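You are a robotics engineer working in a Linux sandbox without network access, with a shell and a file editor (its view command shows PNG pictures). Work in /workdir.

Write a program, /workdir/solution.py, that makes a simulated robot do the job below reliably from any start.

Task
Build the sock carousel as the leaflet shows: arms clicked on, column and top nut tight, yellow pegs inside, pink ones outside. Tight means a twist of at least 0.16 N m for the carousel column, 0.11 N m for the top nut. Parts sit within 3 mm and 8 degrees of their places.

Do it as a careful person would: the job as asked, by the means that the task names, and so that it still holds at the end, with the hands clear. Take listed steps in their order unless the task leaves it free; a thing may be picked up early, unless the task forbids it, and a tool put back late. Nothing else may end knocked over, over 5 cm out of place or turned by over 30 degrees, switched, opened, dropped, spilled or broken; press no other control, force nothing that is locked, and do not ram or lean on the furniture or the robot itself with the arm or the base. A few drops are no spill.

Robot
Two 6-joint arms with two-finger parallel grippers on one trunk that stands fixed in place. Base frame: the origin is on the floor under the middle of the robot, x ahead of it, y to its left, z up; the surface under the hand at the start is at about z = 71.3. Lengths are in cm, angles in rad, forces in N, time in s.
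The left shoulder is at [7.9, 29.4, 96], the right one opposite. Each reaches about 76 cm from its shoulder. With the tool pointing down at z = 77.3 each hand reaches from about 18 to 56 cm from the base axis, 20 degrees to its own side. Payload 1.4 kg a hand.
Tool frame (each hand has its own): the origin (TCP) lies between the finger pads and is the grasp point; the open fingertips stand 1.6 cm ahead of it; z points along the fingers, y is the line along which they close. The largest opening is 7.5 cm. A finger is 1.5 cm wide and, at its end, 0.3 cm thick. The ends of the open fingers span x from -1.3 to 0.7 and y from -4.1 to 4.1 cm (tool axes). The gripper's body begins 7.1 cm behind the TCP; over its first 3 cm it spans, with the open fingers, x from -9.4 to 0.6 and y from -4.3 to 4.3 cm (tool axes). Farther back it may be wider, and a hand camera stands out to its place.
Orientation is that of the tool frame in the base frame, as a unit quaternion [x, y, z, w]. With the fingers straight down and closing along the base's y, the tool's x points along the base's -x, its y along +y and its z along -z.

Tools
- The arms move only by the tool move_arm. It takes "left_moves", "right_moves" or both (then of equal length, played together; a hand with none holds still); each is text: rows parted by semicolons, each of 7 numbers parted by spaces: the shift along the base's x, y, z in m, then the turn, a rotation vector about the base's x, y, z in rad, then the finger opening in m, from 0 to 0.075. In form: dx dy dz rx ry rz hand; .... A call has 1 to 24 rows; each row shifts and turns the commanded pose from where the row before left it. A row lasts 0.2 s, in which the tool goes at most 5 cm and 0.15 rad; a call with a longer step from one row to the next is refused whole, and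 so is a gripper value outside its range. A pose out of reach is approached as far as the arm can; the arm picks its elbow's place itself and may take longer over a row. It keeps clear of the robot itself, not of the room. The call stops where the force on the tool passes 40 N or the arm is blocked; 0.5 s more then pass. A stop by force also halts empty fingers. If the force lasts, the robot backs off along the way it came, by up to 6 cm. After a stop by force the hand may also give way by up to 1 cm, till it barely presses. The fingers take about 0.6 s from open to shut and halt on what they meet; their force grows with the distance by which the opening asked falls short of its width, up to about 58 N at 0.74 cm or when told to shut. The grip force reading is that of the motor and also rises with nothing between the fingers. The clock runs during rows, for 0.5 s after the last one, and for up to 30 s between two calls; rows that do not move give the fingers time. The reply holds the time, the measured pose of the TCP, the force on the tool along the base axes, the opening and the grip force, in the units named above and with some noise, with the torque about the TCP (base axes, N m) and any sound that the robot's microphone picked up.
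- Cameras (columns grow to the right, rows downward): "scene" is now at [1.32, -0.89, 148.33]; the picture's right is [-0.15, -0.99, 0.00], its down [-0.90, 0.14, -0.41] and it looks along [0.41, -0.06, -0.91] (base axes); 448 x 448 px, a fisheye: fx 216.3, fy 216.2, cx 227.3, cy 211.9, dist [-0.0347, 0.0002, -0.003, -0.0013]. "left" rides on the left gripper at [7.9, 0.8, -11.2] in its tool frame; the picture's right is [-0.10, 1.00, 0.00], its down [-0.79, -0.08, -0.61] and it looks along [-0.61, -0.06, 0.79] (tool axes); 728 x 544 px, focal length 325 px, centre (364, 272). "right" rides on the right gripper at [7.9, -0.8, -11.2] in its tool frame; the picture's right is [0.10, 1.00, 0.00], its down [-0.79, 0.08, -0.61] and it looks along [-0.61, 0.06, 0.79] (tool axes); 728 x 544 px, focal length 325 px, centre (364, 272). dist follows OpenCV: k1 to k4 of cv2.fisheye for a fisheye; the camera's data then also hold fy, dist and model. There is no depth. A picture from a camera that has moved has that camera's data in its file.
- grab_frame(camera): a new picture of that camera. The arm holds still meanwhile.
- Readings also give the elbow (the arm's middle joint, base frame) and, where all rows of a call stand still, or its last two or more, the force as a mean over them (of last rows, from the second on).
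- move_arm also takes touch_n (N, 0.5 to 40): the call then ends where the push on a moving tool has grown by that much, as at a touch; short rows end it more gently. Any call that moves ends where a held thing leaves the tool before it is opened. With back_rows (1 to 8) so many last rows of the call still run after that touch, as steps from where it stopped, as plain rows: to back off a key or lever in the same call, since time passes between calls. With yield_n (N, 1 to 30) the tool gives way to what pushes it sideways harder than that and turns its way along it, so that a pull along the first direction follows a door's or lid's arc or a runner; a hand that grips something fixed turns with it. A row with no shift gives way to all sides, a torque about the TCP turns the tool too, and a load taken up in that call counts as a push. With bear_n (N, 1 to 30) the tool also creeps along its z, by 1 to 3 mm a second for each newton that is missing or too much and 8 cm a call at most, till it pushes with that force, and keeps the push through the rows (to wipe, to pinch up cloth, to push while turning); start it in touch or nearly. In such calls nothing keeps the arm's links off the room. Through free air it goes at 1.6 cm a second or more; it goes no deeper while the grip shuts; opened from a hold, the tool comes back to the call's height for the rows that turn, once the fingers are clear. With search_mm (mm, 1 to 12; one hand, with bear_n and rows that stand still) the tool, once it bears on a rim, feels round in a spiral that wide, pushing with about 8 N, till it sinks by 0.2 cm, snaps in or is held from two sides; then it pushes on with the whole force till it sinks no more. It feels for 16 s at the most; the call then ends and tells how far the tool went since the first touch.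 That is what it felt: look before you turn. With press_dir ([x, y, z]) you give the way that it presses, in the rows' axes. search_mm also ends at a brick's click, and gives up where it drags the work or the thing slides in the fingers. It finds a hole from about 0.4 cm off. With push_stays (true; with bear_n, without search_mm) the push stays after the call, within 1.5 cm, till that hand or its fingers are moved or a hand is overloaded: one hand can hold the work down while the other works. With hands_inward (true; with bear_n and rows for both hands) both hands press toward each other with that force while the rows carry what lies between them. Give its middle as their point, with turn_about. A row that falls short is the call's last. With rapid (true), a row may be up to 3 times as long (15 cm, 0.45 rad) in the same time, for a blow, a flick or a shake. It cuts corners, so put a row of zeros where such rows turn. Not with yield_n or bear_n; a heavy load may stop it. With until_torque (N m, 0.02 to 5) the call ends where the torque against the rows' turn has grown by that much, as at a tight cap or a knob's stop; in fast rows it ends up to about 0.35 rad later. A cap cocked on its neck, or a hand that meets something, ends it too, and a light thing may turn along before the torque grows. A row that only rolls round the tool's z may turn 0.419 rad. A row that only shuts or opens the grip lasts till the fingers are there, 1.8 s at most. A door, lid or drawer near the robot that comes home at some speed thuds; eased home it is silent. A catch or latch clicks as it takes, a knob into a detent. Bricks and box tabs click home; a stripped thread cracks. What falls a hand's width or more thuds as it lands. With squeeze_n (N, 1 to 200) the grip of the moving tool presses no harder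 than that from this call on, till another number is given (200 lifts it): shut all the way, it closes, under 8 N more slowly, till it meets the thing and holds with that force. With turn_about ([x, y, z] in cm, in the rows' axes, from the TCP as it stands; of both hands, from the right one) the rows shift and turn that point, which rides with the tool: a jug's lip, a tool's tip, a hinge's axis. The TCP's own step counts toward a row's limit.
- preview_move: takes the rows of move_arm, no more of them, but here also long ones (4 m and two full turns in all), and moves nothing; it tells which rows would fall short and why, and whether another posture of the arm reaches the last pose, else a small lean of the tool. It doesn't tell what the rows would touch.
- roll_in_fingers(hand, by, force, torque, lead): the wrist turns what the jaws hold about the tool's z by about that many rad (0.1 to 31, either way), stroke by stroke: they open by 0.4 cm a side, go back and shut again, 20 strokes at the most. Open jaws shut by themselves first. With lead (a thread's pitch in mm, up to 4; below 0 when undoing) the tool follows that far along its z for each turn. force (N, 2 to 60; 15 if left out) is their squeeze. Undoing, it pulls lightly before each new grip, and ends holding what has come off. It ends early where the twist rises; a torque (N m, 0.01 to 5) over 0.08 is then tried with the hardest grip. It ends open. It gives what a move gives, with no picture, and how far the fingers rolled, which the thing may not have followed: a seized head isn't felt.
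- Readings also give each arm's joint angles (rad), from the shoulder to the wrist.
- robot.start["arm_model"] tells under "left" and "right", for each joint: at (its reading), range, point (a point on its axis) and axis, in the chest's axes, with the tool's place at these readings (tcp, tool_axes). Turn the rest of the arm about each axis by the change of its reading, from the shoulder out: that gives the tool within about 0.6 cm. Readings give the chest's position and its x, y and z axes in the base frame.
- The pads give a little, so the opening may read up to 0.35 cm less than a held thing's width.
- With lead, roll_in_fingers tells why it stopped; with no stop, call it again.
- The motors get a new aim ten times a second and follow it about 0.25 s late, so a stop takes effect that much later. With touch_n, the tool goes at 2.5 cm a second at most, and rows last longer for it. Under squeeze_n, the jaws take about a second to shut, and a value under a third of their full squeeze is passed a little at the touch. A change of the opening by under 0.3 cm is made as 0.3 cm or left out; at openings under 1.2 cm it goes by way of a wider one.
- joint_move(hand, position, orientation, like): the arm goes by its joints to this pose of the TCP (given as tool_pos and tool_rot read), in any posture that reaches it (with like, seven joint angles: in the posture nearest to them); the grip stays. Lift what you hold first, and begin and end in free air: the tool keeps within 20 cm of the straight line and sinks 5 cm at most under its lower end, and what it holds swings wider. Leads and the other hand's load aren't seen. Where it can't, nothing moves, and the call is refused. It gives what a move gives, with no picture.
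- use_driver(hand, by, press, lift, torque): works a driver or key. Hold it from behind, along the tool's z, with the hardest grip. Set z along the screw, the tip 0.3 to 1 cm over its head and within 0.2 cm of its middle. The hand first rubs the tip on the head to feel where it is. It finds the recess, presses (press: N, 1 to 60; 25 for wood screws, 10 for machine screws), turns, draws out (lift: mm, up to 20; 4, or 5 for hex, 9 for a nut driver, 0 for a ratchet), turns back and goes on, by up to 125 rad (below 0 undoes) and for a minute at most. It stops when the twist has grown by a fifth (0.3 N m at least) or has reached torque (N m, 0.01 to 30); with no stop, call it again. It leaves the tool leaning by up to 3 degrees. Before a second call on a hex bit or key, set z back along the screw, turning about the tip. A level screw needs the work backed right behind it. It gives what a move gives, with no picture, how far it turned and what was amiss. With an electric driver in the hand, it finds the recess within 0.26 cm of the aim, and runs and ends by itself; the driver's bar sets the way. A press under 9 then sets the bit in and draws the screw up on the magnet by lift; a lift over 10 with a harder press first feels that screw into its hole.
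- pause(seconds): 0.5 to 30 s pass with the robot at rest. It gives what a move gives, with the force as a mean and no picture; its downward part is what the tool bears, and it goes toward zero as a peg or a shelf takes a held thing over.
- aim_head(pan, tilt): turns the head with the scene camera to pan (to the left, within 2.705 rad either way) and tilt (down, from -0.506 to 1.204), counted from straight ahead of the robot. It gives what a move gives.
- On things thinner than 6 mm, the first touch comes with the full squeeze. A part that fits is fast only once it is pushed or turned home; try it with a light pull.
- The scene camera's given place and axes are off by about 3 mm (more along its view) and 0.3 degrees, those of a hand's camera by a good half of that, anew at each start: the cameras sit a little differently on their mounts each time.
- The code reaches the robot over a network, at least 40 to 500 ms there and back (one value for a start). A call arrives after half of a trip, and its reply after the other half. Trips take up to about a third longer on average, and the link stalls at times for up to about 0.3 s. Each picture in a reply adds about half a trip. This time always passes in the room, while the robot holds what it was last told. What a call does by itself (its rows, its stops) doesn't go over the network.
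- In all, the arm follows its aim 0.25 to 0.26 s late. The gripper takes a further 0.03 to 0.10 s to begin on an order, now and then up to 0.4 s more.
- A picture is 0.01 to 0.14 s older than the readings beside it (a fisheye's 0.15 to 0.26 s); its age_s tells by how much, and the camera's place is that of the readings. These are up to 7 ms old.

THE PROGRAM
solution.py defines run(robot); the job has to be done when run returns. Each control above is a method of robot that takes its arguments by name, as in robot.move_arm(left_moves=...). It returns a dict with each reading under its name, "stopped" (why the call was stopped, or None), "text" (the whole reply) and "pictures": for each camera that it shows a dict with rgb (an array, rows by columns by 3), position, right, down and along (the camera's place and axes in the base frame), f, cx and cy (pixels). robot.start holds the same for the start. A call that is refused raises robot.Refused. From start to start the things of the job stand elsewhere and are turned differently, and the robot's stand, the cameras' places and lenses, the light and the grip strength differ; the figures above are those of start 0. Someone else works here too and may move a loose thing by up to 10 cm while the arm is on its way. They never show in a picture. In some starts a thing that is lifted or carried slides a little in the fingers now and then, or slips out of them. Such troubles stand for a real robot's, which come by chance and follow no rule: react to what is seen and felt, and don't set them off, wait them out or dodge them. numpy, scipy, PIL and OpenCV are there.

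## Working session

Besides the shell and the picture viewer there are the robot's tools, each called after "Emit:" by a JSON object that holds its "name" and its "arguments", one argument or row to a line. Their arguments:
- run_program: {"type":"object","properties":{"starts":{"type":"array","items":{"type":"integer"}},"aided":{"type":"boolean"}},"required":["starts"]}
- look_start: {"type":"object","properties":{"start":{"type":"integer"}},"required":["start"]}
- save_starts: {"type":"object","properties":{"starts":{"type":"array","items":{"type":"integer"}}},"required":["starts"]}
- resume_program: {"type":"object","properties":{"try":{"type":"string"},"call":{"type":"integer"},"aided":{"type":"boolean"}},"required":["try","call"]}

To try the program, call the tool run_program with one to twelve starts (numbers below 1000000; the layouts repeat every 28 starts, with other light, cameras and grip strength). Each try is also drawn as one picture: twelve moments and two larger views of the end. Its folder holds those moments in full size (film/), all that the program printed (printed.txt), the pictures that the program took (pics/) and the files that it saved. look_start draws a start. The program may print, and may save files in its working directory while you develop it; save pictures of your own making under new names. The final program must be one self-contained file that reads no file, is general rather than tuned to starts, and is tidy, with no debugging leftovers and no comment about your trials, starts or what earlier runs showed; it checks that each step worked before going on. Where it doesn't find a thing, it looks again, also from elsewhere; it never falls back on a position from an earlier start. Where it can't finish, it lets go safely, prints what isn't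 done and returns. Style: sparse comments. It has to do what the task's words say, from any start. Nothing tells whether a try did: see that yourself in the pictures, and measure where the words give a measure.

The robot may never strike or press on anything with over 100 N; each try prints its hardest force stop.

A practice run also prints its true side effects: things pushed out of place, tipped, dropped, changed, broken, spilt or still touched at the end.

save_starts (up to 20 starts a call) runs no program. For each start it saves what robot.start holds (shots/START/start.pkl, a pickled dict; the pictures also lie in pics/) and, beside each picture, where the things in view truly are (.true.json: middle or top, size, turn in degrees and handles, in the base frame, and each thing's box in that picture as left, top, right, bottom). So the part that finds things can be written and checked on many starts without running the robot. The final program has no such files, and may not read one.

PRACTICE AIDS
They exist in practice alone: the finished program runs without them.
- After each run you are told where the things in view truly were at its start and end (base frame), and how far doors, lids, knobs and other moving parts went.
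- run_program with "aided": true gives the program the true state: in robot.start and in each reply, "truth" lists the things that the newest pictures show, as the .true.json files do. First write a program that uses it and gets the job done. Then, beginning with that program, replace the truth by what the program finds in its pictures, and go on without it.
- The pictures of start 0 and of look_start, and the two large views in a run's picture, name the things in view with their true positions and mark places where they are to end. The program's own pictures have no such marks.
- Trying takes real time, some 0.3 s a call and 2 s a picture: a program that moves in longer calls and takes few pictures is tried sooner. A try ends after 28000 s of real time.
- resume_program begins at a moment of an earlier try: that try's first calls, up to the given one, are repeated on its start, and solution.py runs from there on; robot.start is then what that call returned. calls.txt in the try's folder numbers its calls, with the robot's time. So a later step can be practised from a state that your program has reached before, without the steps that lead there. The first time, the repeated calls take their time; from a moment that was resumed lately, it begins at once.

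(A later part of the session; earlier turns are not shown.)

View /workdir/dev/survey0.png

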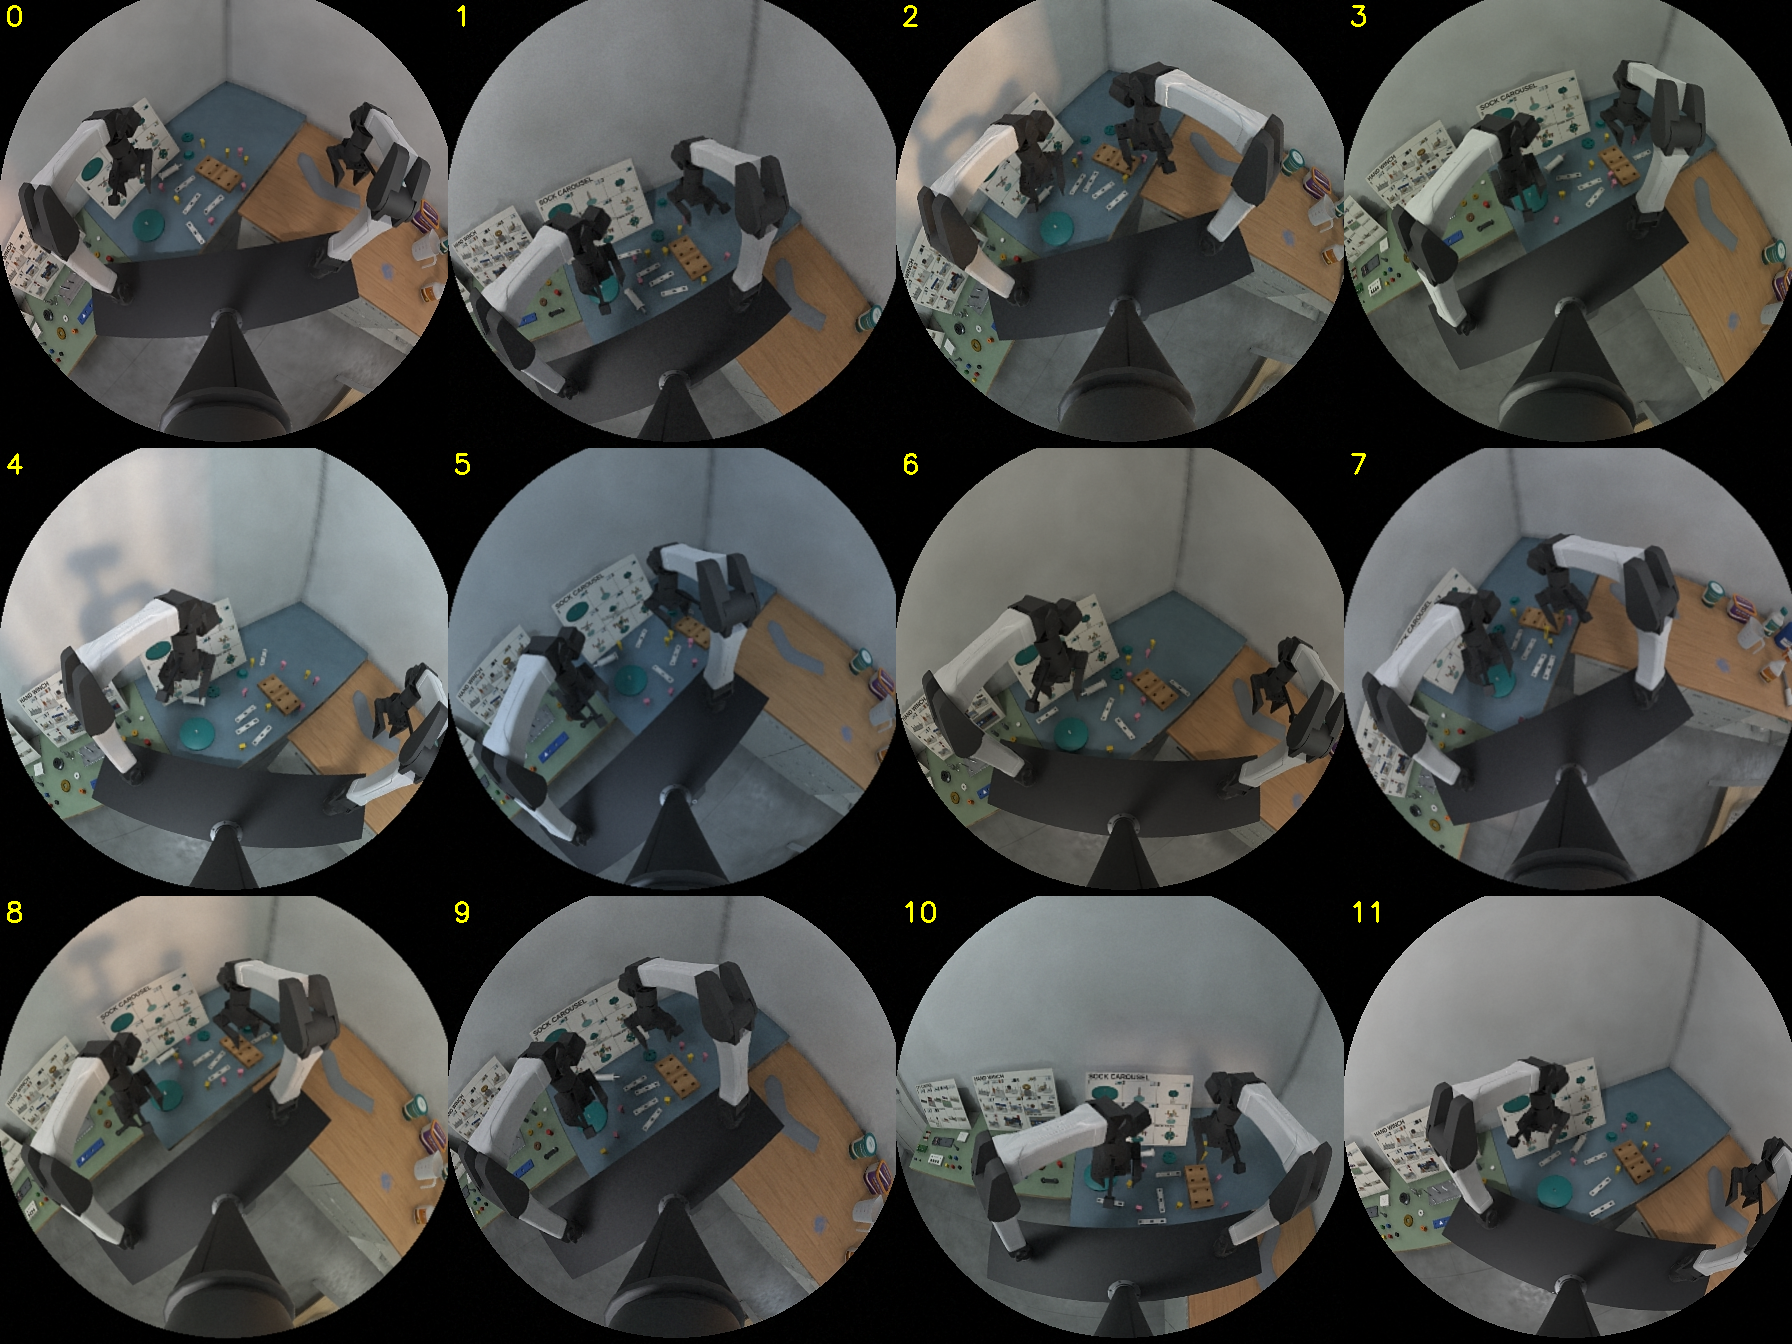

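```bash
cd /workdir; python3 -c "import matplotlib; print(matplotlib.__version__)"; python3 -c "import numba" ; python3 -c "import torch"; python3 -c "import sklearn"; python3 -c "import skimage"; python3 -c "import mujoco"; which gcc g++; pip list 2>/dev/null; cat > dev/lay.py <<'E'
import json,pickle,numpy as np,cv2
ims=[]
for s in range(28):
    T={}
    for c in ['scene','left','right']:
        for t in json.load(open(f'shots/{s}/pics/000_{c}.true.json'))['things']:
            T[(t['name'],tuple(t['centre']))]=t
    im=np.full((400,480,3),255,np.uint8)
    k=4.0
    P=lambda x,y:(int(220-y*k),int(390-x*k))
    for sy in(30,-30):
        for r in (20,56,62):
            cv2.circle(im,P(6,sy),int(r*k),(200,200,200),1)
    out=[]
    for t in T.values():
        if 'size' not in t: print(s,t); continue
        c=np.array(t['centre']); a=np.radians(t['yaw']); sz=t['size']
        if 'column' in t['name']: sz=[11.9,3.4]
        col={'yellow sock peg':(0,200,220),'pink sock peg':(180,100,255),'carousel arm':(100,100,100),'peg block':(30,90,160),'carousel column':(255,0,0),'top nut':(0,160,0)}.get(t['name'],(140,140,0))
        if t['name'] in('weighted carousel foot','carousel hub','top nut'):
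            cv2.circle(im,P(*c[:2]),int(sz[0]/2*k),col,-1)
        else:
            R=np.array([[np.cos(a),-np.sin(a)],[np.sin(a),np.cos(a)]])
            pts=[P(*(c[:2]+R@np.array([i*sz[0]/2,j*sz[1]/2]))) for i,j in((1,1),(1,-1),(-1,-1),(-1,1))]
            cv2.fillPoly(im,[np.array(pts)],col)
        dl=np.hypot(c[0]-6,c[1]-30);dr=np.hypot(c[0]-6,c[1]+30)
        if min(dl,dr)>56 or min(dl,dr)<18 or t['name'].startswith('weigh'): out.append('%s %.0f/%.0f'%(t['name'],dl,dr))
        if t['tilt'] not in (0,91) : print('tilt',s,t)
    print(s,len(T),out)
    cv2.putText(im,str(s),(5,25),0,0.9,(0,0,0),2)
    cv2.rectangle(im,(0,0),(479,399),(0,0,0))
    ims.append(im)
for k in range(2):
    sub=ims[k*16:(k+1)*16]
    while len(sub)<16: sub.append(np.zeros_like(ims[0]))
    cv2.imwrite(f'dev/lay{k}.png',np.vstack([np.hstack(sub[i*4:i*4+4]) for i in range(4)]))
E
python3 dev/lay.py
```

```text
0 16 ['weighted carousel foot 27/61', 'carousel hub 72/78', 'yellow sock peg 68/68', 'yellow sock peg 67/57', 'top nut 62/68']
1 16 ['weighted carousel foot 40/48', 'yellow sock peg 60/15', 'top nut 87/58']
2 16 ['weighted carousel foot 26/52', 'carousel hub 76/64', 'yellow sock peg 71/56', 'pink sock peg 57/59', 'pink sock peg 77/57', 'top nut 68/66']
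3 16 ['weighted carousel foot 49/39']
4 {'name': 'sock', 'centre': [42.3, -60.3, 71.8], 'corners': [[34.3, -76.5, 71.7], [60.1, -52.8, 72.2], [54.8, -49.1, 71.8], [26.9, -73.1, 71.6]], 'top_z': 72.6, 'own_corners': [[60.1, -52.8, 72.2], [39.4, -51.7, 71.5], [26.9, -73.1, 71.6], [34.3, -76.5, 71.7]], 'lies_open': 1.0, 'neck': [46.2, -56.8, 71.5], 'box': [54, 98, 313, 349]}
4 16 ['weighted carousel foot 26/52', 'carousel arm 73/70', 'yellow sock peg 78/56', 'yellow sock peg 65/66', 'top nut 59/64']
5 16 ['weighted carousel foot 58/32', 'carousel hub 109/64', 'pink sock peg 58/15']
6 16 ['weighted carousel foot 22/55', 'yellow sock peg 60/63', 'yellow sock peg 74/67', 'pink sock peg 68/63', 'top nut 67/70']
tilt 7 {'name': 'yellow sock peg', 'centre': [47.4, -14.7, 76.0], 'size': [2.0, 1.4, 5.3], 'yaw': 51.0, 'tilt': 47, 'foot_top_z': [73.7, 78.3], 'box': [372, 235, 408, 279]}
7 16 ['weighted carousel foot 37/50', 'carousel hub 60/63', 'yellow sock peg 67/62', 'pink sock peg 80/58', 'top nut 76/69']
8 16 ['weighted carousel foot 52/41']
9 16 ['weighted carousel foot 40/49']
10 16 ['weighted carousel foot 40/51']
11 16 ['weighted carousel foot 24/51', 'carousel hub 73/70', 'pink sock peg 64/63', 'top nut 58/61']
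12 16 ['weighted carousel foot 27/55', 'carousel hub 57/61', 'carousel arm 76/56', 'yellow sock peg 69/58', 'yellow sock peg 71/74', 'top nut 67/65']
13 16 ['weighted carousel foot 23/58', 'carousel arm 69/58', 'pink sock peg 70/74', 'top nut 67/65']
14 16 ['weighted carousel foot 47/55', 'pink sock peg 93/60', 'top nut 96/68']
15 16 ['weighted carousel foot 30/60', 'carousel hub 59/65', 'carousel column 75/69', 'top nut 66/67']
16 16 ['weighted carousel foot 30/57', 'carousel hub 77/61', 'carousel arm 62/62', 'yellow sock peg 69/56', 'pink sock peg 68/67', 'top nut 78/71']
17 16 ['weighted carousel foot 44/38', 'carousel arm 54/16', 'pink sock peg 62/12']
18 16 ['weighted carousel foot 23/58', 'yellow sock peg 64/63', 'top nut 71/67']
19 16 ['weighted carousel foot 32/61', 'carousel hub 59/65', 'yellow sock peg 65/68', 'yellow sock peg 76/60', 'yellow sock peg 71/66', 'pink sock peg 72/58', 'top nut 75/73']
20 16 ['weighted carousel foot 27/60', 'carousel arm 73/72', 'yellow sock peg 61/66', 'yellow sock peg 64/71', 'pink sock peg 61/70']
21 16 ['weighted carousel foot 35/57', 'carousel hub 62/62', 'yellow sock peg 75/65', 'pink sock peg 81/68', 'top nut 71/65']
22 16 ['weighted carousel foot 31/57', 'carousel hub 63/68', 'yellow sock peg 69/71', 'pink sock peg 82/63', 'top nut 78/66']
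23 16 ['weighted carousel foot 27/55', 'yellow sock peg 69/67', 'yellow sock peg 61/64', 'yellow sock peg 72/71', 'pink sock peg 60/57', 'top nut 76/58']
24 16 ['weighted carousel foot 21/60', 'yellow sock peg 63/56', 'yellow sock peg 67/72', 'top nut 67/79']
25 16 ['weighted carousel foot 20/54', 'pink sock peg 63/64', 'pink sock peg 68/59', 'top nut 67/71']
26 16 ['weighted carousel foot 28/51', 'carousel hub 56/60', 'carousel arm 76/62', 'yellow sock peg 67/63', 'top nut 74/71']
27 16 ['weighted carousel foot 30/56', 'carousel hub 62/63', 'yellow sock peg 77/61', 'yellow sock peg 71/71', 'pink sock peg 73/63']Traceback (most recent call last):
  File "<string>", line 1, in <module>
    import matplotlib; print(matplotlib.__version__)
    ^^^^^^^^^^^^^^^^^
ModuleNotFoundError: No module named 'matplotlib'
Traceback (most recent call last):
  File "<string>", line 1, in <module>
    import numba
ModuleNotFoundError: No module named 'numba'
Traceback (most recent call last):
  File "<string>", line 1, in <module>
    import torch
ModuleNotFoundError: No module named 'torch'
Traceback (most recent call last):
  File "<string>", line 1, in <module>
    import sklearn
ModuleNotFoundError: No module named 'sklearn'
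Traceback (most recent call last):
  File "<string>", line 1, in <module>
    import skimage
ModuleNotFoundError: No module named 'skimage'
which: no gcc in (/usr/local/sbin:/usr/local/bin:/usr/sbin:/usr/bin:/sbin:/bin)
which: no g++ in (/usr/local/sbin:/usr/local/bin:/usr/sbin:/usr/bin:/sbin:/bin)
```

View /workdir/dev/lay0.png

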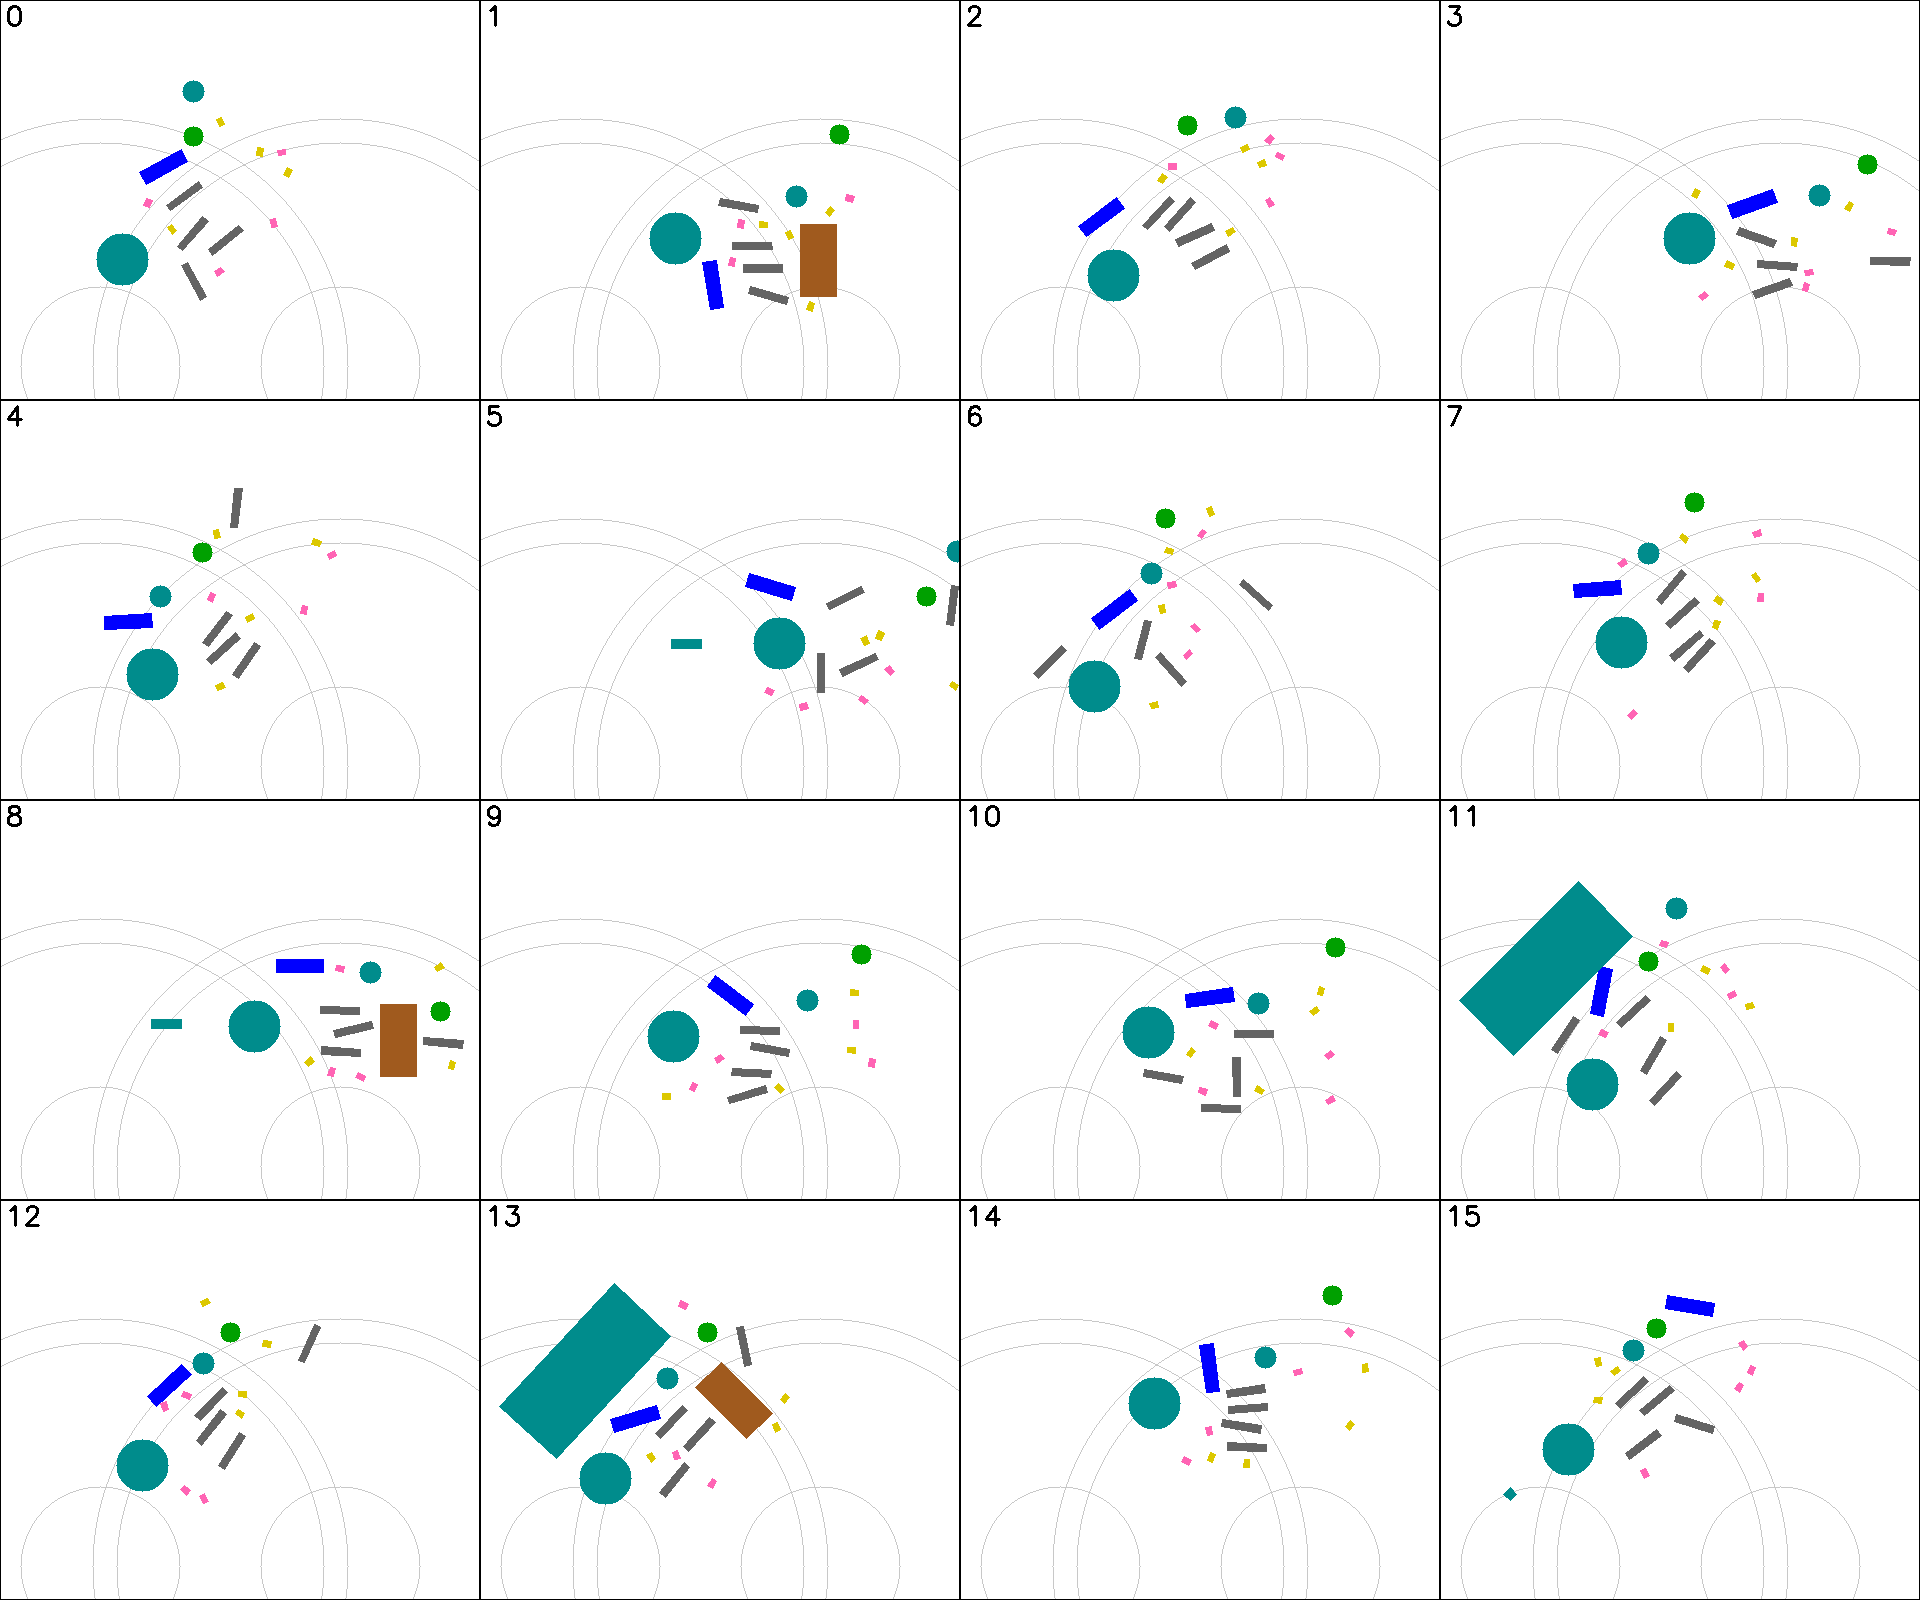

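```bash
cd /workdir; python3 - <<'E'
import json,pickle
for s in (10,13,11,9):
    T={}
    for c in ['scene','left','right']:
        for t in json.load(open(f'shots/{s}/pics/000_{c}.true.json'))['things']:
            T[(t['name'],tuple(t['centre']))]=t
    d=pickle.load(open(f'shots/{s}/start.pkl','rb'))
    print(s,d['left_tool_pos'],d['right_tool_pos'])
    for t in T.values():
        if s==10 or 'leaf' in t['name'] or 'block' in t['name'] or 'foot' in t['name']: print(t)
E
```

```text
10 [27.19, 1.74, 95.81] [30.18, -25.33, 100.25]
{'name': 'weighted carousel foot', 'centre': [39.4, 8.0, 75.8], 'size': [13.2, 13.2, 3.6], 'yaw': -93.0, 'tilt': 0, 'foot_top_z': [74.0, 77.6], 'box': [568, 139, 694, 242]}
{'name': 'carousel hub', 'centre': [46.6, -19.7, 75.1], 'size': [5.8, 5.8, 2.1], 'yaw': 74.0, 'tilt': 0, 'foot_top_z': [74.0, 76.1], 'box': [377, 219, 420, 260]}
{'name': 'carousel arm', 'centre': [28.4, 4.2, 74.5], 'size': [9.8, 1.8, 1.0], 'yaw': -100.0, 'tilt': 0, 'foot_top_z': [74.0, 75.0], 'box': [600, 72, 700, 116]}
{'name': 'carousel arm', 'centre': [20.4, -10.3, 74.5], 'size': [9.8, 1.8, 1.0], 'yaw': -92.0, 'tilt': 0, 'foot_top_z': [74.0, 75.0], 'box': [570, 0, 593, 2]}
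{'name': 'carousel arm', 'centre': [28.3, -14.2, 74.5], 'size': [9.8, 1.8, 1.0], 'yaw': -179.0, 'tilt': 0, 'foot_top_z': [74.0, 75.0], 'box': [452, 26, 494, 139]}
{'name': 'carousel arm', 'centre': [39.0, -18.5, 74.5], 'size': [9.8, 1.8, 1.0], 'yaw': -90.0, 'tilt': 0, 'foot_top_z': [74.0, 75.0], 'box': [374, 177, 457, 196]}
{'name': 'yellow sock peg', 'centre': [44.8, -33.7, 76.6], 'size': [2.0, 1.4, 5.3], 'yaw': -51.0, 'tilt': 0, 'foot_top_z': [74.0, 79.3], 'box': [279, 220, 297, 253]}
{'name': 'yellow sock peg', 'centre': [24.9, -19.9, 76.6], 'size': [2.0, 1.4, 5.3], 'yaw': 56.0, 'tilt': 0, 'foot_top_z': [74.0, 79.3], 'box': [412, 32, 441, 64]}
{'name': 'yellow sock peg', 'centre': [49.7, -35.2, 76.6], 'size': [2.0, 1.4, 5.3], 'yaw': -15.0, 'tilt': 0, 'foot_top_z': [74.0, 79.3], 'box': [275, 252, 290, 283]}
{'name': 'yellow sock peg', 'centre': [34.3, -2.8, 76.6], 'size': [2.0, 1.4, 5.3], 'yaw': -39.0, 'tilt': 0, 'foot_top_z': [74.0, 79.3], 'box': [551, 145, 591, 178]}
{'name': 'pink sock peg', 'centre': [22.4, -37.6, 76.6], 'size': [2.0, 1.4, 5.3], 'yaw': -57.0, 'tilt': 0, 'foot_top_z': [74.0, 79.3], 'box': [184, 0, 227, 17]}
{'name': 'pink sock peg', 'centre': [33.8, -37.3, 76.6], 'size': [2.0, 1.4, 5.3], 'yaw': 131.0, 'tilt': 0, 'foot_top_z': [74.0, 79.3], 'box': [225, 131, 254, 164]}
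{'name': 'pink sock peg', 'centre': [24.7, -5.7, 76.6], 'size': [2.0, 1.4, 5.3], 'yaw': -107.0, 'tilt': 0, 'foot_top_z': [74.0, 79.3], 'box': [561, 39, 612, 67]}
{'name': 'pink sock peg', 'centre': [41.3, -8.4, 76.6], 'size': [2.0, 1.4, 5.3], 'yaw': 63.0, 'tilt': 0, 'foot_top_z': [74.0, 79.3], 'box': [486, 200, 514, 233]}
{'name': 'carousel column', 'centre': [48.1, -7.4, 75.6], 'size': [3.4, 3.4, 11.9], 'yaw': 98.0, 'tilt': 91, 'foot_top_z': [73.9, 77.4], 'box': [441, 241, 532, 265]}
{'name': 'top nut', 'centre': [60.6, -38.9, 75.0], 'size': [5.2, 5.2, 2.0], 'yaw': 106.0, 'tilt': 0, 'foot_top_z': [74.0, 76.0], 'box': [268, 296, 287, 322]}
13 [34.6, 19.0, 95.62] [31.65, -9.82, 95.73]
{'name': 'weighted carousel foot', 'centre': [28.0, 23.6, 75.8], 'size': [13.2, 13.2, 3.6], 'yaw': -50.0, 'tilt': 0, 'foot_top_z': [74.0, 77.6], 'box': [663, 61, 728, 194]}
{'name': 'carousel leaflet', 'centre': [54.7, 28.7, 87.3], 'size': [42.0, 19.3, 26.5], 'yaw': -43.0, 'tilt': 0, 'foot_top_z': [74.0, 100.5], 'box': [521, 232, 728, 544]}
{'name': 'peg block', 'centre': [47.4, -8.5, 75.2], 'size': [9.0, 18.0, 2.4], 'yaw': -45.0, 'tilt': 0, 'foot_top_z': [74.0, 76.4], 'box': [291, 189, 441, 331]}
11 [32.45, 22.68, 95.71] [28.21, -43.37, 95.43]
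{'name': 'weighted carousel foot', 'centre': [26.4, 16.9, 75.8], 'size': [13.2, 13.2, 3.6], 'yaw': -35.0, 'tilt': 0, 'foot_top_z': [74.0, 77.6]}
{'name': 'carousel leaflet', 'centre': [55.4, 28.5, 87.3], 'size': [42.0, 19.3, 26.5], 'yaw': -45.0, 'tilt': 0, 'foot_top_z': [74.0, 100.5], 'box': [665, 367, 728, 476]}
9 [27.12, 2.63, 95.93] [35.69, -24.43, 95.67]
{'name': 'weighted carousel foot', 'centre': [38.4, 6.6, 75.8], 'size': [13.2, 13.2, 3.6], 'yaw': -110.0, 'tilt': 0, 'foot_top_z': [74.0, 77.6], 'box': [582, 107, 726, 234]}
```

View /workdir/shots/10/pics/000_left.png

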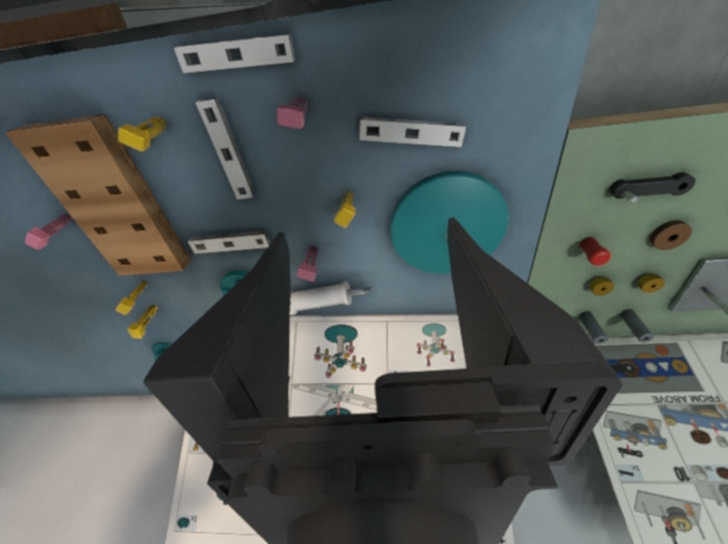

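```bash
cd /workdir; cat > dev/kin.py <<'E'
import numpy as np
from scipy.spatial.transform import Rotation as Rot

def rv(v): return Rot.from_rotvec(np.asarray(v,float)).as_matrix()

class Kin:
    def __init__(s, m, chest):
        s.at=np.array(m['at']); s.rng=np.array(m['range'])
        s.pt=np.array(m['point'])+chest; s.ax=np.array(m['axis'],float)
        n=np.linalg.norm(s.ax,axis=1); s.ax[n>0]/=n[n>0,None]
        s.tcp=np.array(m['tcp'])+chest
        u,_,v=np.linalg.svd(np.array(m['tool_axes']).T); s.R=u@v
    def fk(s,q,full=False):
        R=np.eye(3); t=np.zeros(3); P=[];A=[]
        for i in range(7):
            P.append(R@s.pt[i]+t); A.append(R@s.ax[i])
            Ri=rv(s.ax[i]*(q[i]-s.at[i]))
            t=t+R@(s.pt[i]-Ri@s.pt[i]); R=R@Ri
        if full: return R@s.tcp+t,R@s.R,np.array(P),np.array(A)
        return R@s.tcp+t,R@s.R
    def ik(s,p,R,q0,it=60):
        q=np.array(q0,float)
        for _ in range(it):
            pp,RR,P,A=s.fk(q,True)
            e=np.r_[p-pp,20*Rot.from_matrix(R@RR.T).as_rotvec()]
            if np.linalg.norm(e)<1e-3: break
            J=np.vstack([np.cross(A,pp-P).T,20*A.T])
            dq=np.linalg.solve(J.T@J+0.5*np.eye(7),J.T@e)
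            dq*=min(1,0.4/np.abs(dq).max())
            q=np.clip(q+dq,s.rng[:,0],s.rng[:,1])
        return q,np.linalg.norm(e)
E
cat > dev/explore1.py <<'E'
def toolR(az,tilt,roll=0.0):
    R0=np.diag([-1.0,1,-1])
    return rv([0,0,az])@rv([0,-tilt,0])@R0@rv([0,0,roll])

def run(robot):
    st={'r':robot.start}
    K={h:Kin(robot.start['arm_model'][h],np.array(robot.start['chest position'])) for h in('left','right')}
    def pose(h):
        r=st['r']; return np.array(r[h+'_tool_pos']),Rot.from_quat(r[h+'_tool_rot']).as_matrix()
    def go(h,p,R,w=0.075):
        p0,R0=pose(h)
        d=(np.array(p)-p0)/100; v=Rot.from_matrix(R@R0.T).as_rotvec()
        n=int(max(np.linalg.norm(d)/0.03,np.linalg.norm(v)/0.1))+1
        row=' '.join('%.5f'%x for x in np.r_[d/n,v/n,w])
        q,e=K[h].ik(np.array(p),R,st['r'][h+'_joint angles'])
        r=robot.move_arm(**{h+'_moves':';'.join([row]*n)})
        st['r']=r
        print('GO',h,p,'ik',q.round(2),round(e,3)); print(r['text']); print(list(r.keys()),list(r['pictures'].keys()))
    def snap(h):
        r=robot.grab_frame(camera=h); print(r['text']); print(list(r.keys()),list(r['pictures'].keys()))
    go('right',[30,-40,100],toolR(0,0)); 
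    for y in (3,-11,-24):
        for (x,z) in ((44,92),(51,102)):
            go('left',[x,y,z],toolR(-0.2,0.7)); snap('left')
    go('left',[40,-7,88],toolR(-0.4,0)); snap('left')
    go('left',[44,-7,82],toolR(-0.4,0.3)); snap('left')
    go('left',[40,-7,92],toolR(-0.4,0));
    go('left',[36,8,92],toolR(-0.4,0));
    go('left',[38,8,83],toolR(-0.4,0.3)); snap('left')
    go('left',[30,20,95],toolR(0,0));
    go('right',[45,-20,92],toolR(0,0)); 
    go('right',[46,-20,80],toolR(0,0)); snap('right')
    go('right',[44,-34,90],toolR(0,0)); 
    go('right',[43,-34,83],toolR(0,0.5)); snap('right')
    go('right',[58,-38,86],toolR(0,0.3)); 
    go('right',[60,-39,80],toolR(0,0.3)); snap('right')
E
cat dev/kin.py dev/explore1.py > solution.py
```

```text
(no output)
```

Emit:
{"name": "run_program", "arguments": {
  "starts": [10],
  "aided": true
}}

```text
start 10: the program ran to its end; ended at 32 s after 31 calls; force stops 0; side effects: none; picture: runs/004_start10/film.png
truly, at the start (base frame, cm): weighted carousel foot middle [39.4, 8.0, 75.8], turned -93.0 degrees; carousel hub middle [46.6, -19.7, 75.1], turned 74.0 degrees; carousel arm middle [28.4, 4.2, 74.5], turned -100.0 degrees; carousel arm middle [20.4, -10.3, 74.5], turned -92.0 degrees; carousel arm middle [28.3, -14.2, 74.5], turned -179.0 degrees; carousel arm middle [39.0, -18.5, 74.5], turned -90.0 degrees; yellow sock peg middle [44.8, -33.7, 76.6], turned -51.0 degrees; yellow sock peg middle [24.9, -19.9, 76.6], turned 56.0 degrees; yellow sock peg middle [49.7, -35.2, 76.6], turned -15.0 degrees; yellow sock peg middle [34.3, -2.8, 76.6], turned -39.0 degrees; pink sock peg middle [22.4, -37.6, 76.6], turned -57.0 degrees; pink sock peg middle [33.8, -37.3, 76.6], turned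 131.0 degrees; pink sock peg middle [24.7, -5.7, 76.6], turned -107.0 degrees; pink sock peg middle [41.3, -8.4, 76.6], turned 63.0 degrees; carousel column middle [48.1, -7.4, 75.6], turned 98.0 degrees; top nut middle [60.6, -38.9, 75.0], turned 106.0 degrees
truly, at the end (base frame, cm): weighted carousel foot middle [39.4, 8.0, 75.8], turned -93.0 degrees; carousel hub middle [46.6, -19.7, 75.1], turned 74.0 degrees; carousel arm middle [28.4, 4.2, 74.5], turned -100.0 degrees; carousel arm middle [20.4, -10.3, 74.5], turned -92.0 degrees; carousel arm middle [28.3, -14.2, 74.5], turned -179.0 degrees; carousel arm middle [39.0, -18.5, 74.5], turned -90.0 degrees; yellow sock peg middle [44.8, -33.7, 76.6], turned -51.0 degrees; yellow sock peg middle [24.9, -19.9, 76.6], turned 56.0 degrees; yellow sock peg middle [49.7, -35.2, 76.6], turned -15.0 degrees; yellow sock peg middle [34.3, -2.8, 76.6], turned -39.0 degrees; pink sock peg middle [22.4, -37.6, 76.6], turned -57.0 degrees; pink sock peg middle [24.7, -5.7, 76.6], turned -107.0 degrees; pink sock peg middle [41.3, -8.4, 76.6], turned 63.0 degrees; carousel column middle [48.1, -7.4, 75.6], turned 98.0 degrees; top nut middle [60.6, -38.9, 75.0], turned 106.0 degrees; crank arm middle [36.5, 28.3, 75.4], turned -90.0 degrees
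_gripper_width: 7.5
left_grip_force: 0.2
left_joint angles: [0.365, 0.106, 0.0, 1.817, 1.162, 1.609, 0.34]
left_elbow: [10.5, 28.3, 122.3]
right_tool_pos: [60.42, -38.07, 88.23]
right_tool_rot: [-0.005, 0.976, -0.006, 0.217]
right_wrist_force: [-5.9, 1.6, -0.8]
right_torque: [-0.01, -0.04, 0.01]
right_gripper_width: 7.5
right_grip_force: 0.1
right_joint angles: [-0.152, 0.962, 0.0, 0.817, 0.929, 1.517, -0.15]
right_elbow: [29.41, -33.59, 111.11]
right joints allow a turn about the tool's z of: [2.269, -1.92]
chest position: [-0.01, 0.02, 96.0]
chest axes: [[1.0, 0.0, 0.0], [0.0, 1.0, 0.0], [0.0, 0.0, 1.0]]
head pan, tilt: [-0.024, 0.812]
['stopped', 'text', 'time_s', 'left_tool_pos', 'left_tool_rot', 'left_wrist_force', 'left_torque', 'left_gripper_width', 'left_grip_force', 'left_joint angles', 'left_elbow', 'right_tool_pos', 'right_tool_rot', 'right_wrist_force', 'right_torque', 'right_gripper_width', 'right_grip_force', 'right_joint angles', 'right_elbow', "right joints allow a turn about the tool's z of", 'chest position', 'chest axes', 'head pan, tilt', 'truth', 'pictures'] []
GO right [60, -39, 80] ik [-0.17  1.21  0.    0.64  0.99  1.52 -0.16] 0.0
time_s: 31.4
left_tool_pos: [30.99, 19.57, 95.2]
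left_tool_rot: [0.012, 0.999, 0.008, 0.032]
left_wrist_force: [0.2, 0.3, -1.6]
left_torque: [0.0, -0.05, -0.02]
left_gripper_width: 7.5
left_grip_force: 0.0
left_joint angles: [0.365, 0.106, 0.0, 1.817, 1.162, 1.609, 0.34]
left_elbow: [10.5, 28.3, 122.3]
right_tool_pos: [58.87, -38.84, 79.19]
right_tool_rot: [0.003, 0.993, 0.007, 0.122]
right_wrist_force: [-6.8, 1.0, -0.5]
right_torque: [0.03, -0.02, -0.08]
right_gripper_width: 7.5
right_grip_force: 0.0
right_joint angles: [-0.169, 1.236, 0.0, 0.618, 1.047, 1.517, -0.157]
right_elbow: [32.61, -34.5, 104.7]
right joints allow a turn about the tool's z of: [2.269, -1.92]
chest position: [-0.01, 0.02, 96.0]
chest axes: [[1.0, 0.0, 0.0], [0.0, 1.0, 0.0], [0.0, 0.0, 1.0]]
head pan, tilt: [-0.024, 0.812]
['stopped', 'text', 'time_s', 'left_tool_pos', 'left_tool_rot', 'left_wrist_force', 'left_torque', 'left_gripper_width', 'left_grip_force', 'left_joint angles', 'left_elbow', 'right_tool_pos', 'right_tool_rot', 'right_wrist_force', 'right_torque', 'right_gripper_width', 'right_grip_force', 'right_joint angles', 'right_elbow', "right joints allow a turn about the tool's z of", 'chest position', 'chest axes', 'head pan, tilt', 'truth', 'pictures'] []
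taken
['stopped', 'text', 'taken', 'truth', 'pictures'] ['right']
```

```bash
cd /workdir; ls runs/004_start10 runs/004_start10/pics; cat runs/004_start10/calls.txt | cut -c1-200 | head -40; grep -E "^GO|_tool_pos|_tool_rot" runs/004_start10/printed.txt | cut -c1-100| head -60
```

```text
runs/004_start10:
calls.txt
film
film.png
pics
printed.txt
solution.py

runs/004_start10/pics:
000_left.json
000_left.png
000_right.json
000_right.png
000_scene.json
000_scene.png
003_left.json
003_left.png
006_left.json
006_left.png
008_left.json
008_left.png
010_left.json
010_left.png
012_left.json
012_left.png
015_left.json
015_left.png
017_left.json
017_left.png
019_left.json
019_left.png
024_left.json
024_left.png
029_right.json
029_right.png
033_right.json
033_right.png
036_right.json
036_right.png
1 1.6 s move_arm
2 3.8 s move_arm
3 3.9 s grab_frame
4 5.5 s move_arm
5 5.6 s grab_frame
6 7.8 s move_arm
7 7.8 s grab_frame
8 9.1 s move_arm
9 9.2 s grab_frame
10 10.0 s move_arm
11 10.2 s grab_frame
12 11.0 s move_arm
13 11.1 s grab_frame
14 11.9 s move_arm
15 12.0 s grab_frame
16 13.9 s move_arm
17 14.0 s grab_frame
18 15.3 s move_arm
19 17.3 s move_arm
20 18.7 s move_arm
21 18.8 s grab_frame
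22 20.6 s move_arm
23 23.0 s move_arm
24 24.6 s move_arm
25 24.7 s grab_frame
26 26.5 s move_arm
27 28.3 s move_arm
28 28.4 s grab_frame
29 30.2 s move_arm
30 31.4 s move_arm
31 31.5 s grab_frame
GO right [30, -40, 100] ik [-0.34  0.11  0.    1.63  1.4   1.57 -0.34] 0.0
left_tool_pos: [27.18, 1.73, 95.81]
left_tool_rot: [0.006, 1.0, 0.001, 0.004]
right_tool_pos: [29.44, -39.71, 99.96]
right_tool_rot: [0.014, 1.0, 0.002, -0.005]
['stopped', 'text', 'time_s', 'left_tool_pos', 'left_tool_rot', 'left_wrist_force', 'left_torque', '
GO left [44, 3, 92] ik [0.69 0.37 0.   1.73 0.4  1.88 0.39] 0.0
left_tool_pos: [43.21, 3.09, 91.01]
left_tool_rot: [0.094, 0.944, -0.03, 0.316]
right_tool_pos: [29.43, -39.8, 99.94]
right_tool_rot: [0.004, 1.0, 0.002, -0.005]
['stopped', 'text', 'time_s', 'left_tool_pos', 'left_tool_rot', 'left_wrist_force', 'left_torque', '
GO left [51, 3, 102] ik [0.59 0.58 0.   1.02 0.88 1.82 0.31] 0.0
left_tool_pos: [52.21, 2.75, 104.26]
left_tool_rot: [0.085, 0.916, -0.048, 0.39]
right_tool_pos: [29.43, -39.8, 99.94]
right_tool_rot: [0.004, 1.0, 0.002, -0.005]
['stopped', 'text', 'time_s', 'left_tool_pos', 'left_tool_rot', 'left_wrist_force', 'left_torque', '
GO left [44, -11, 92] ik [0.91 0.8  0.   1.03 0.74 2.   0.58] 0.0
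left_tool_pos: [43.1, -10.65, 91.0]
left_tool_rot: [0.111, 0.943, -0.03, 0.313]
right_tool_pos: [29.43, -39.81, 99.94]
right_tool_rot: [0.004, 1.0, 0.002, -0.005]
['stopped', 'text', 'time_s', 'left_tool_pos', 'left_tool_rot', 'left_wrist_force', 'left_torque', '
GO left [51, -11, 102] ik [0.81 1.14 0.   0.07 1.31 1.95 0.48] 3.947
left_tool_pos: [47.93, -11.6, 97.98]
left_tool_rot: [0.081, 0.93, -0.052, 0.354]
right_tool_pos: [29.43, -39.8, 99.95]
right_tool_rot: [0.004, 1.0, 0.002, -0.005]
['stopped', 'text', 'time_s', 'left_tool_pos', 'left_tool_rot', 'left_wrist_force', 'left_torque', '
GO left [44, -24, 92] ik [1.04 1.16 0.   0.43 0.99 2.07 0.69] 5.896
left_tool_pos: [47.43, -11.19, 97.08]
left_tool_rot: [0.088, 0.936, -0.038, 0.34]
right_tool_pos: [29.43, -39.8, 99.95]
right_tool_rot: [0.004, 1.0, 0.002, -0.005]
['stopped', 'text', 'time_s', 'left_tool_pos', 'left_tool_rot', 'left_wrist_force', 'left_torque', '
GO left [51, -24, 102] ik [0.95 1.03 0.   0.43 1.04 2.02 0.59] 11.953
left_tool_pos: [47.46, -11.19, 96.94]
left_tool_rot: [0.088, 0.936, -0.038, 0.339]
right_tool_pos: [29.43, -39.8, 99.95]
right_tool_rot: [0.004, 1.0, 0.002, -0.005]
['stopped', 'text', 'time_s', 'left_tool_pos', 'left_tool_rot', 'left_wrist_force', 'left_torque', '
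GO left [40, -7, 88] ik [0.79 1.17 0.   0.43 1.4  1.57 0.4 ] 4.516
left_tool_pos: [46.96, -10.77, 96.35]
left_tool_rot: [0.094, 0.941, -0.029, 0.324]
right_tool_pos: [29.43, -39.8, 99.95]
right_tool_rot: [0.004, 1.0, 0.002, -0.005]
['stopped', 'text', 'time_s', 'left_tool_pos', 'left_tool_rot', 'left_wrist_force', 'left_torque', '
GO left [44, -7, 82] ik [0.78 1.08 0.   0.82 0.96 1.68 0.36] 0.0
left_tool_pos: [43.63, -6.88, 81.95]
left_tool_rot: [0.199, 0.969, -0.024, 0.142]
right_tool_pos: [29.43, -39.8, 99.95]
right_tool_rot: [0.004, 1.0, 0.002, -0.005]
['stopped', 'text', 'time_s', 'left_tool_pos', 'left_tool_rot', 'left_wrist_force', 'left_torque', '
GO left [40, -7, 92] ik [0.79 1.28 0.   0.06 1.54 1.57 0.4 ] 4.37
left_tool_pos: [42.7, -7.47, 85.37]
left_tool_rot: [0.204, 0.973, -0.025, 0.102]
right_tool_pos: [29.43, -39.8, 99.95]
right_tool_rot: [0.004, 1.0, 0.002, -0.005]
['stopped', 'text', 'time_s', 'left_tool_pos', 'left_tool_rot', 'left_wrist_force', 'left_torque', '
```

View /workdir/runs/004_start10/film.png

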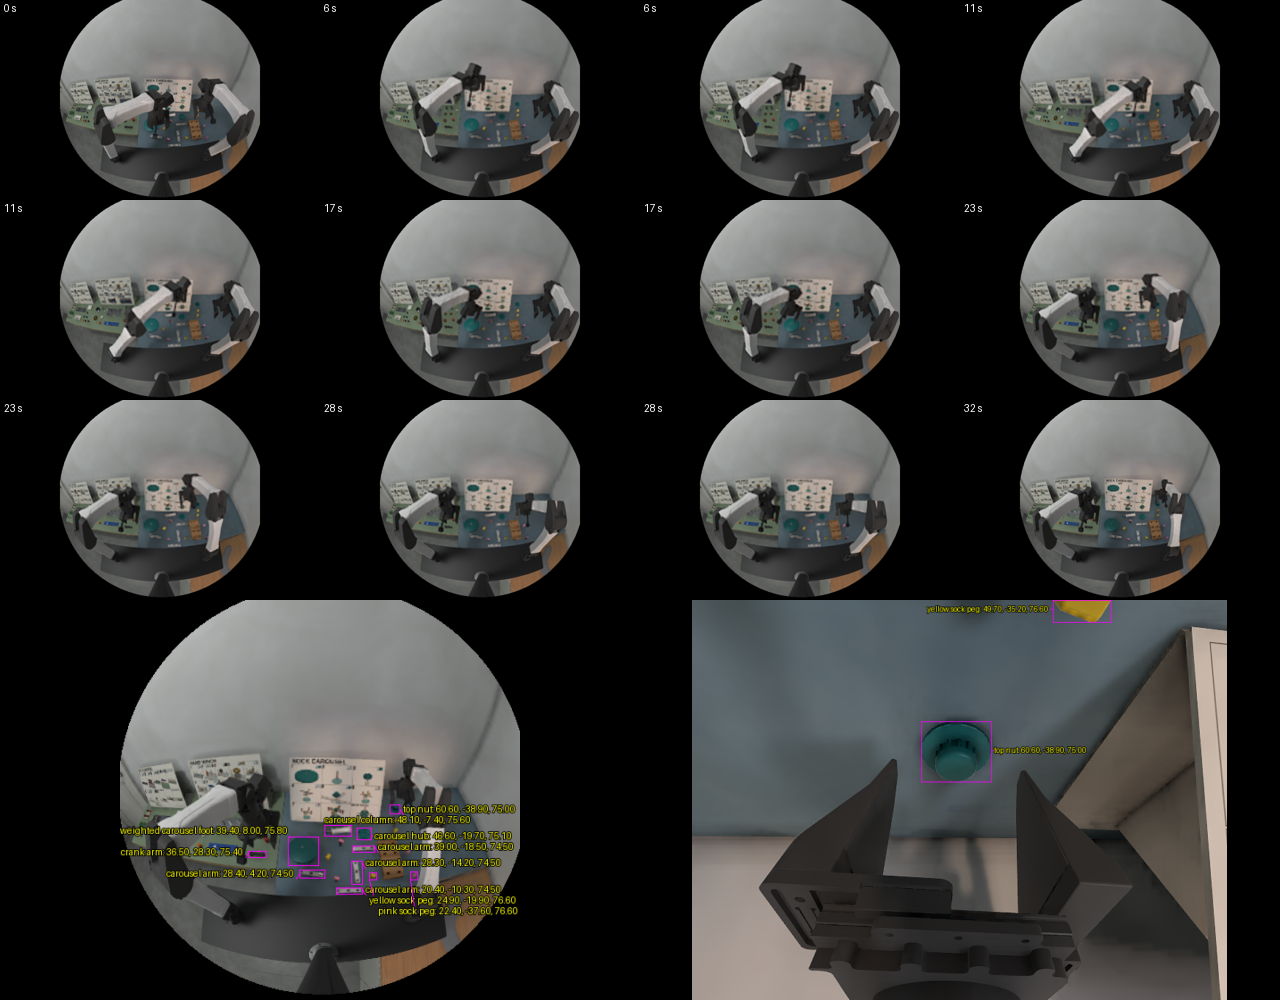

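```bash
cd /workdir; python3 - <<'E'
import cv2,numpy as np
d='runs/004_start10/pics/'
ims=[cv2.imread(d+f'{n}_left.png')[::-1,::-1] for n in ('003','006','008','010')]
cv2.imwrite('dev/a.png',np.vstack([np.hstack(ims[:2]),np.hstack(ims[2:])]))
ims=[cv2.imread(d+f'{n}.png') for n in ('019_left','024_left','029_right','033_right')]
cv2.imwrite('dev/b.png',np.vstack([np.hstack(ims[:2]),np.hstack(ims[2:])]))
E
```

```text
(no output)
```

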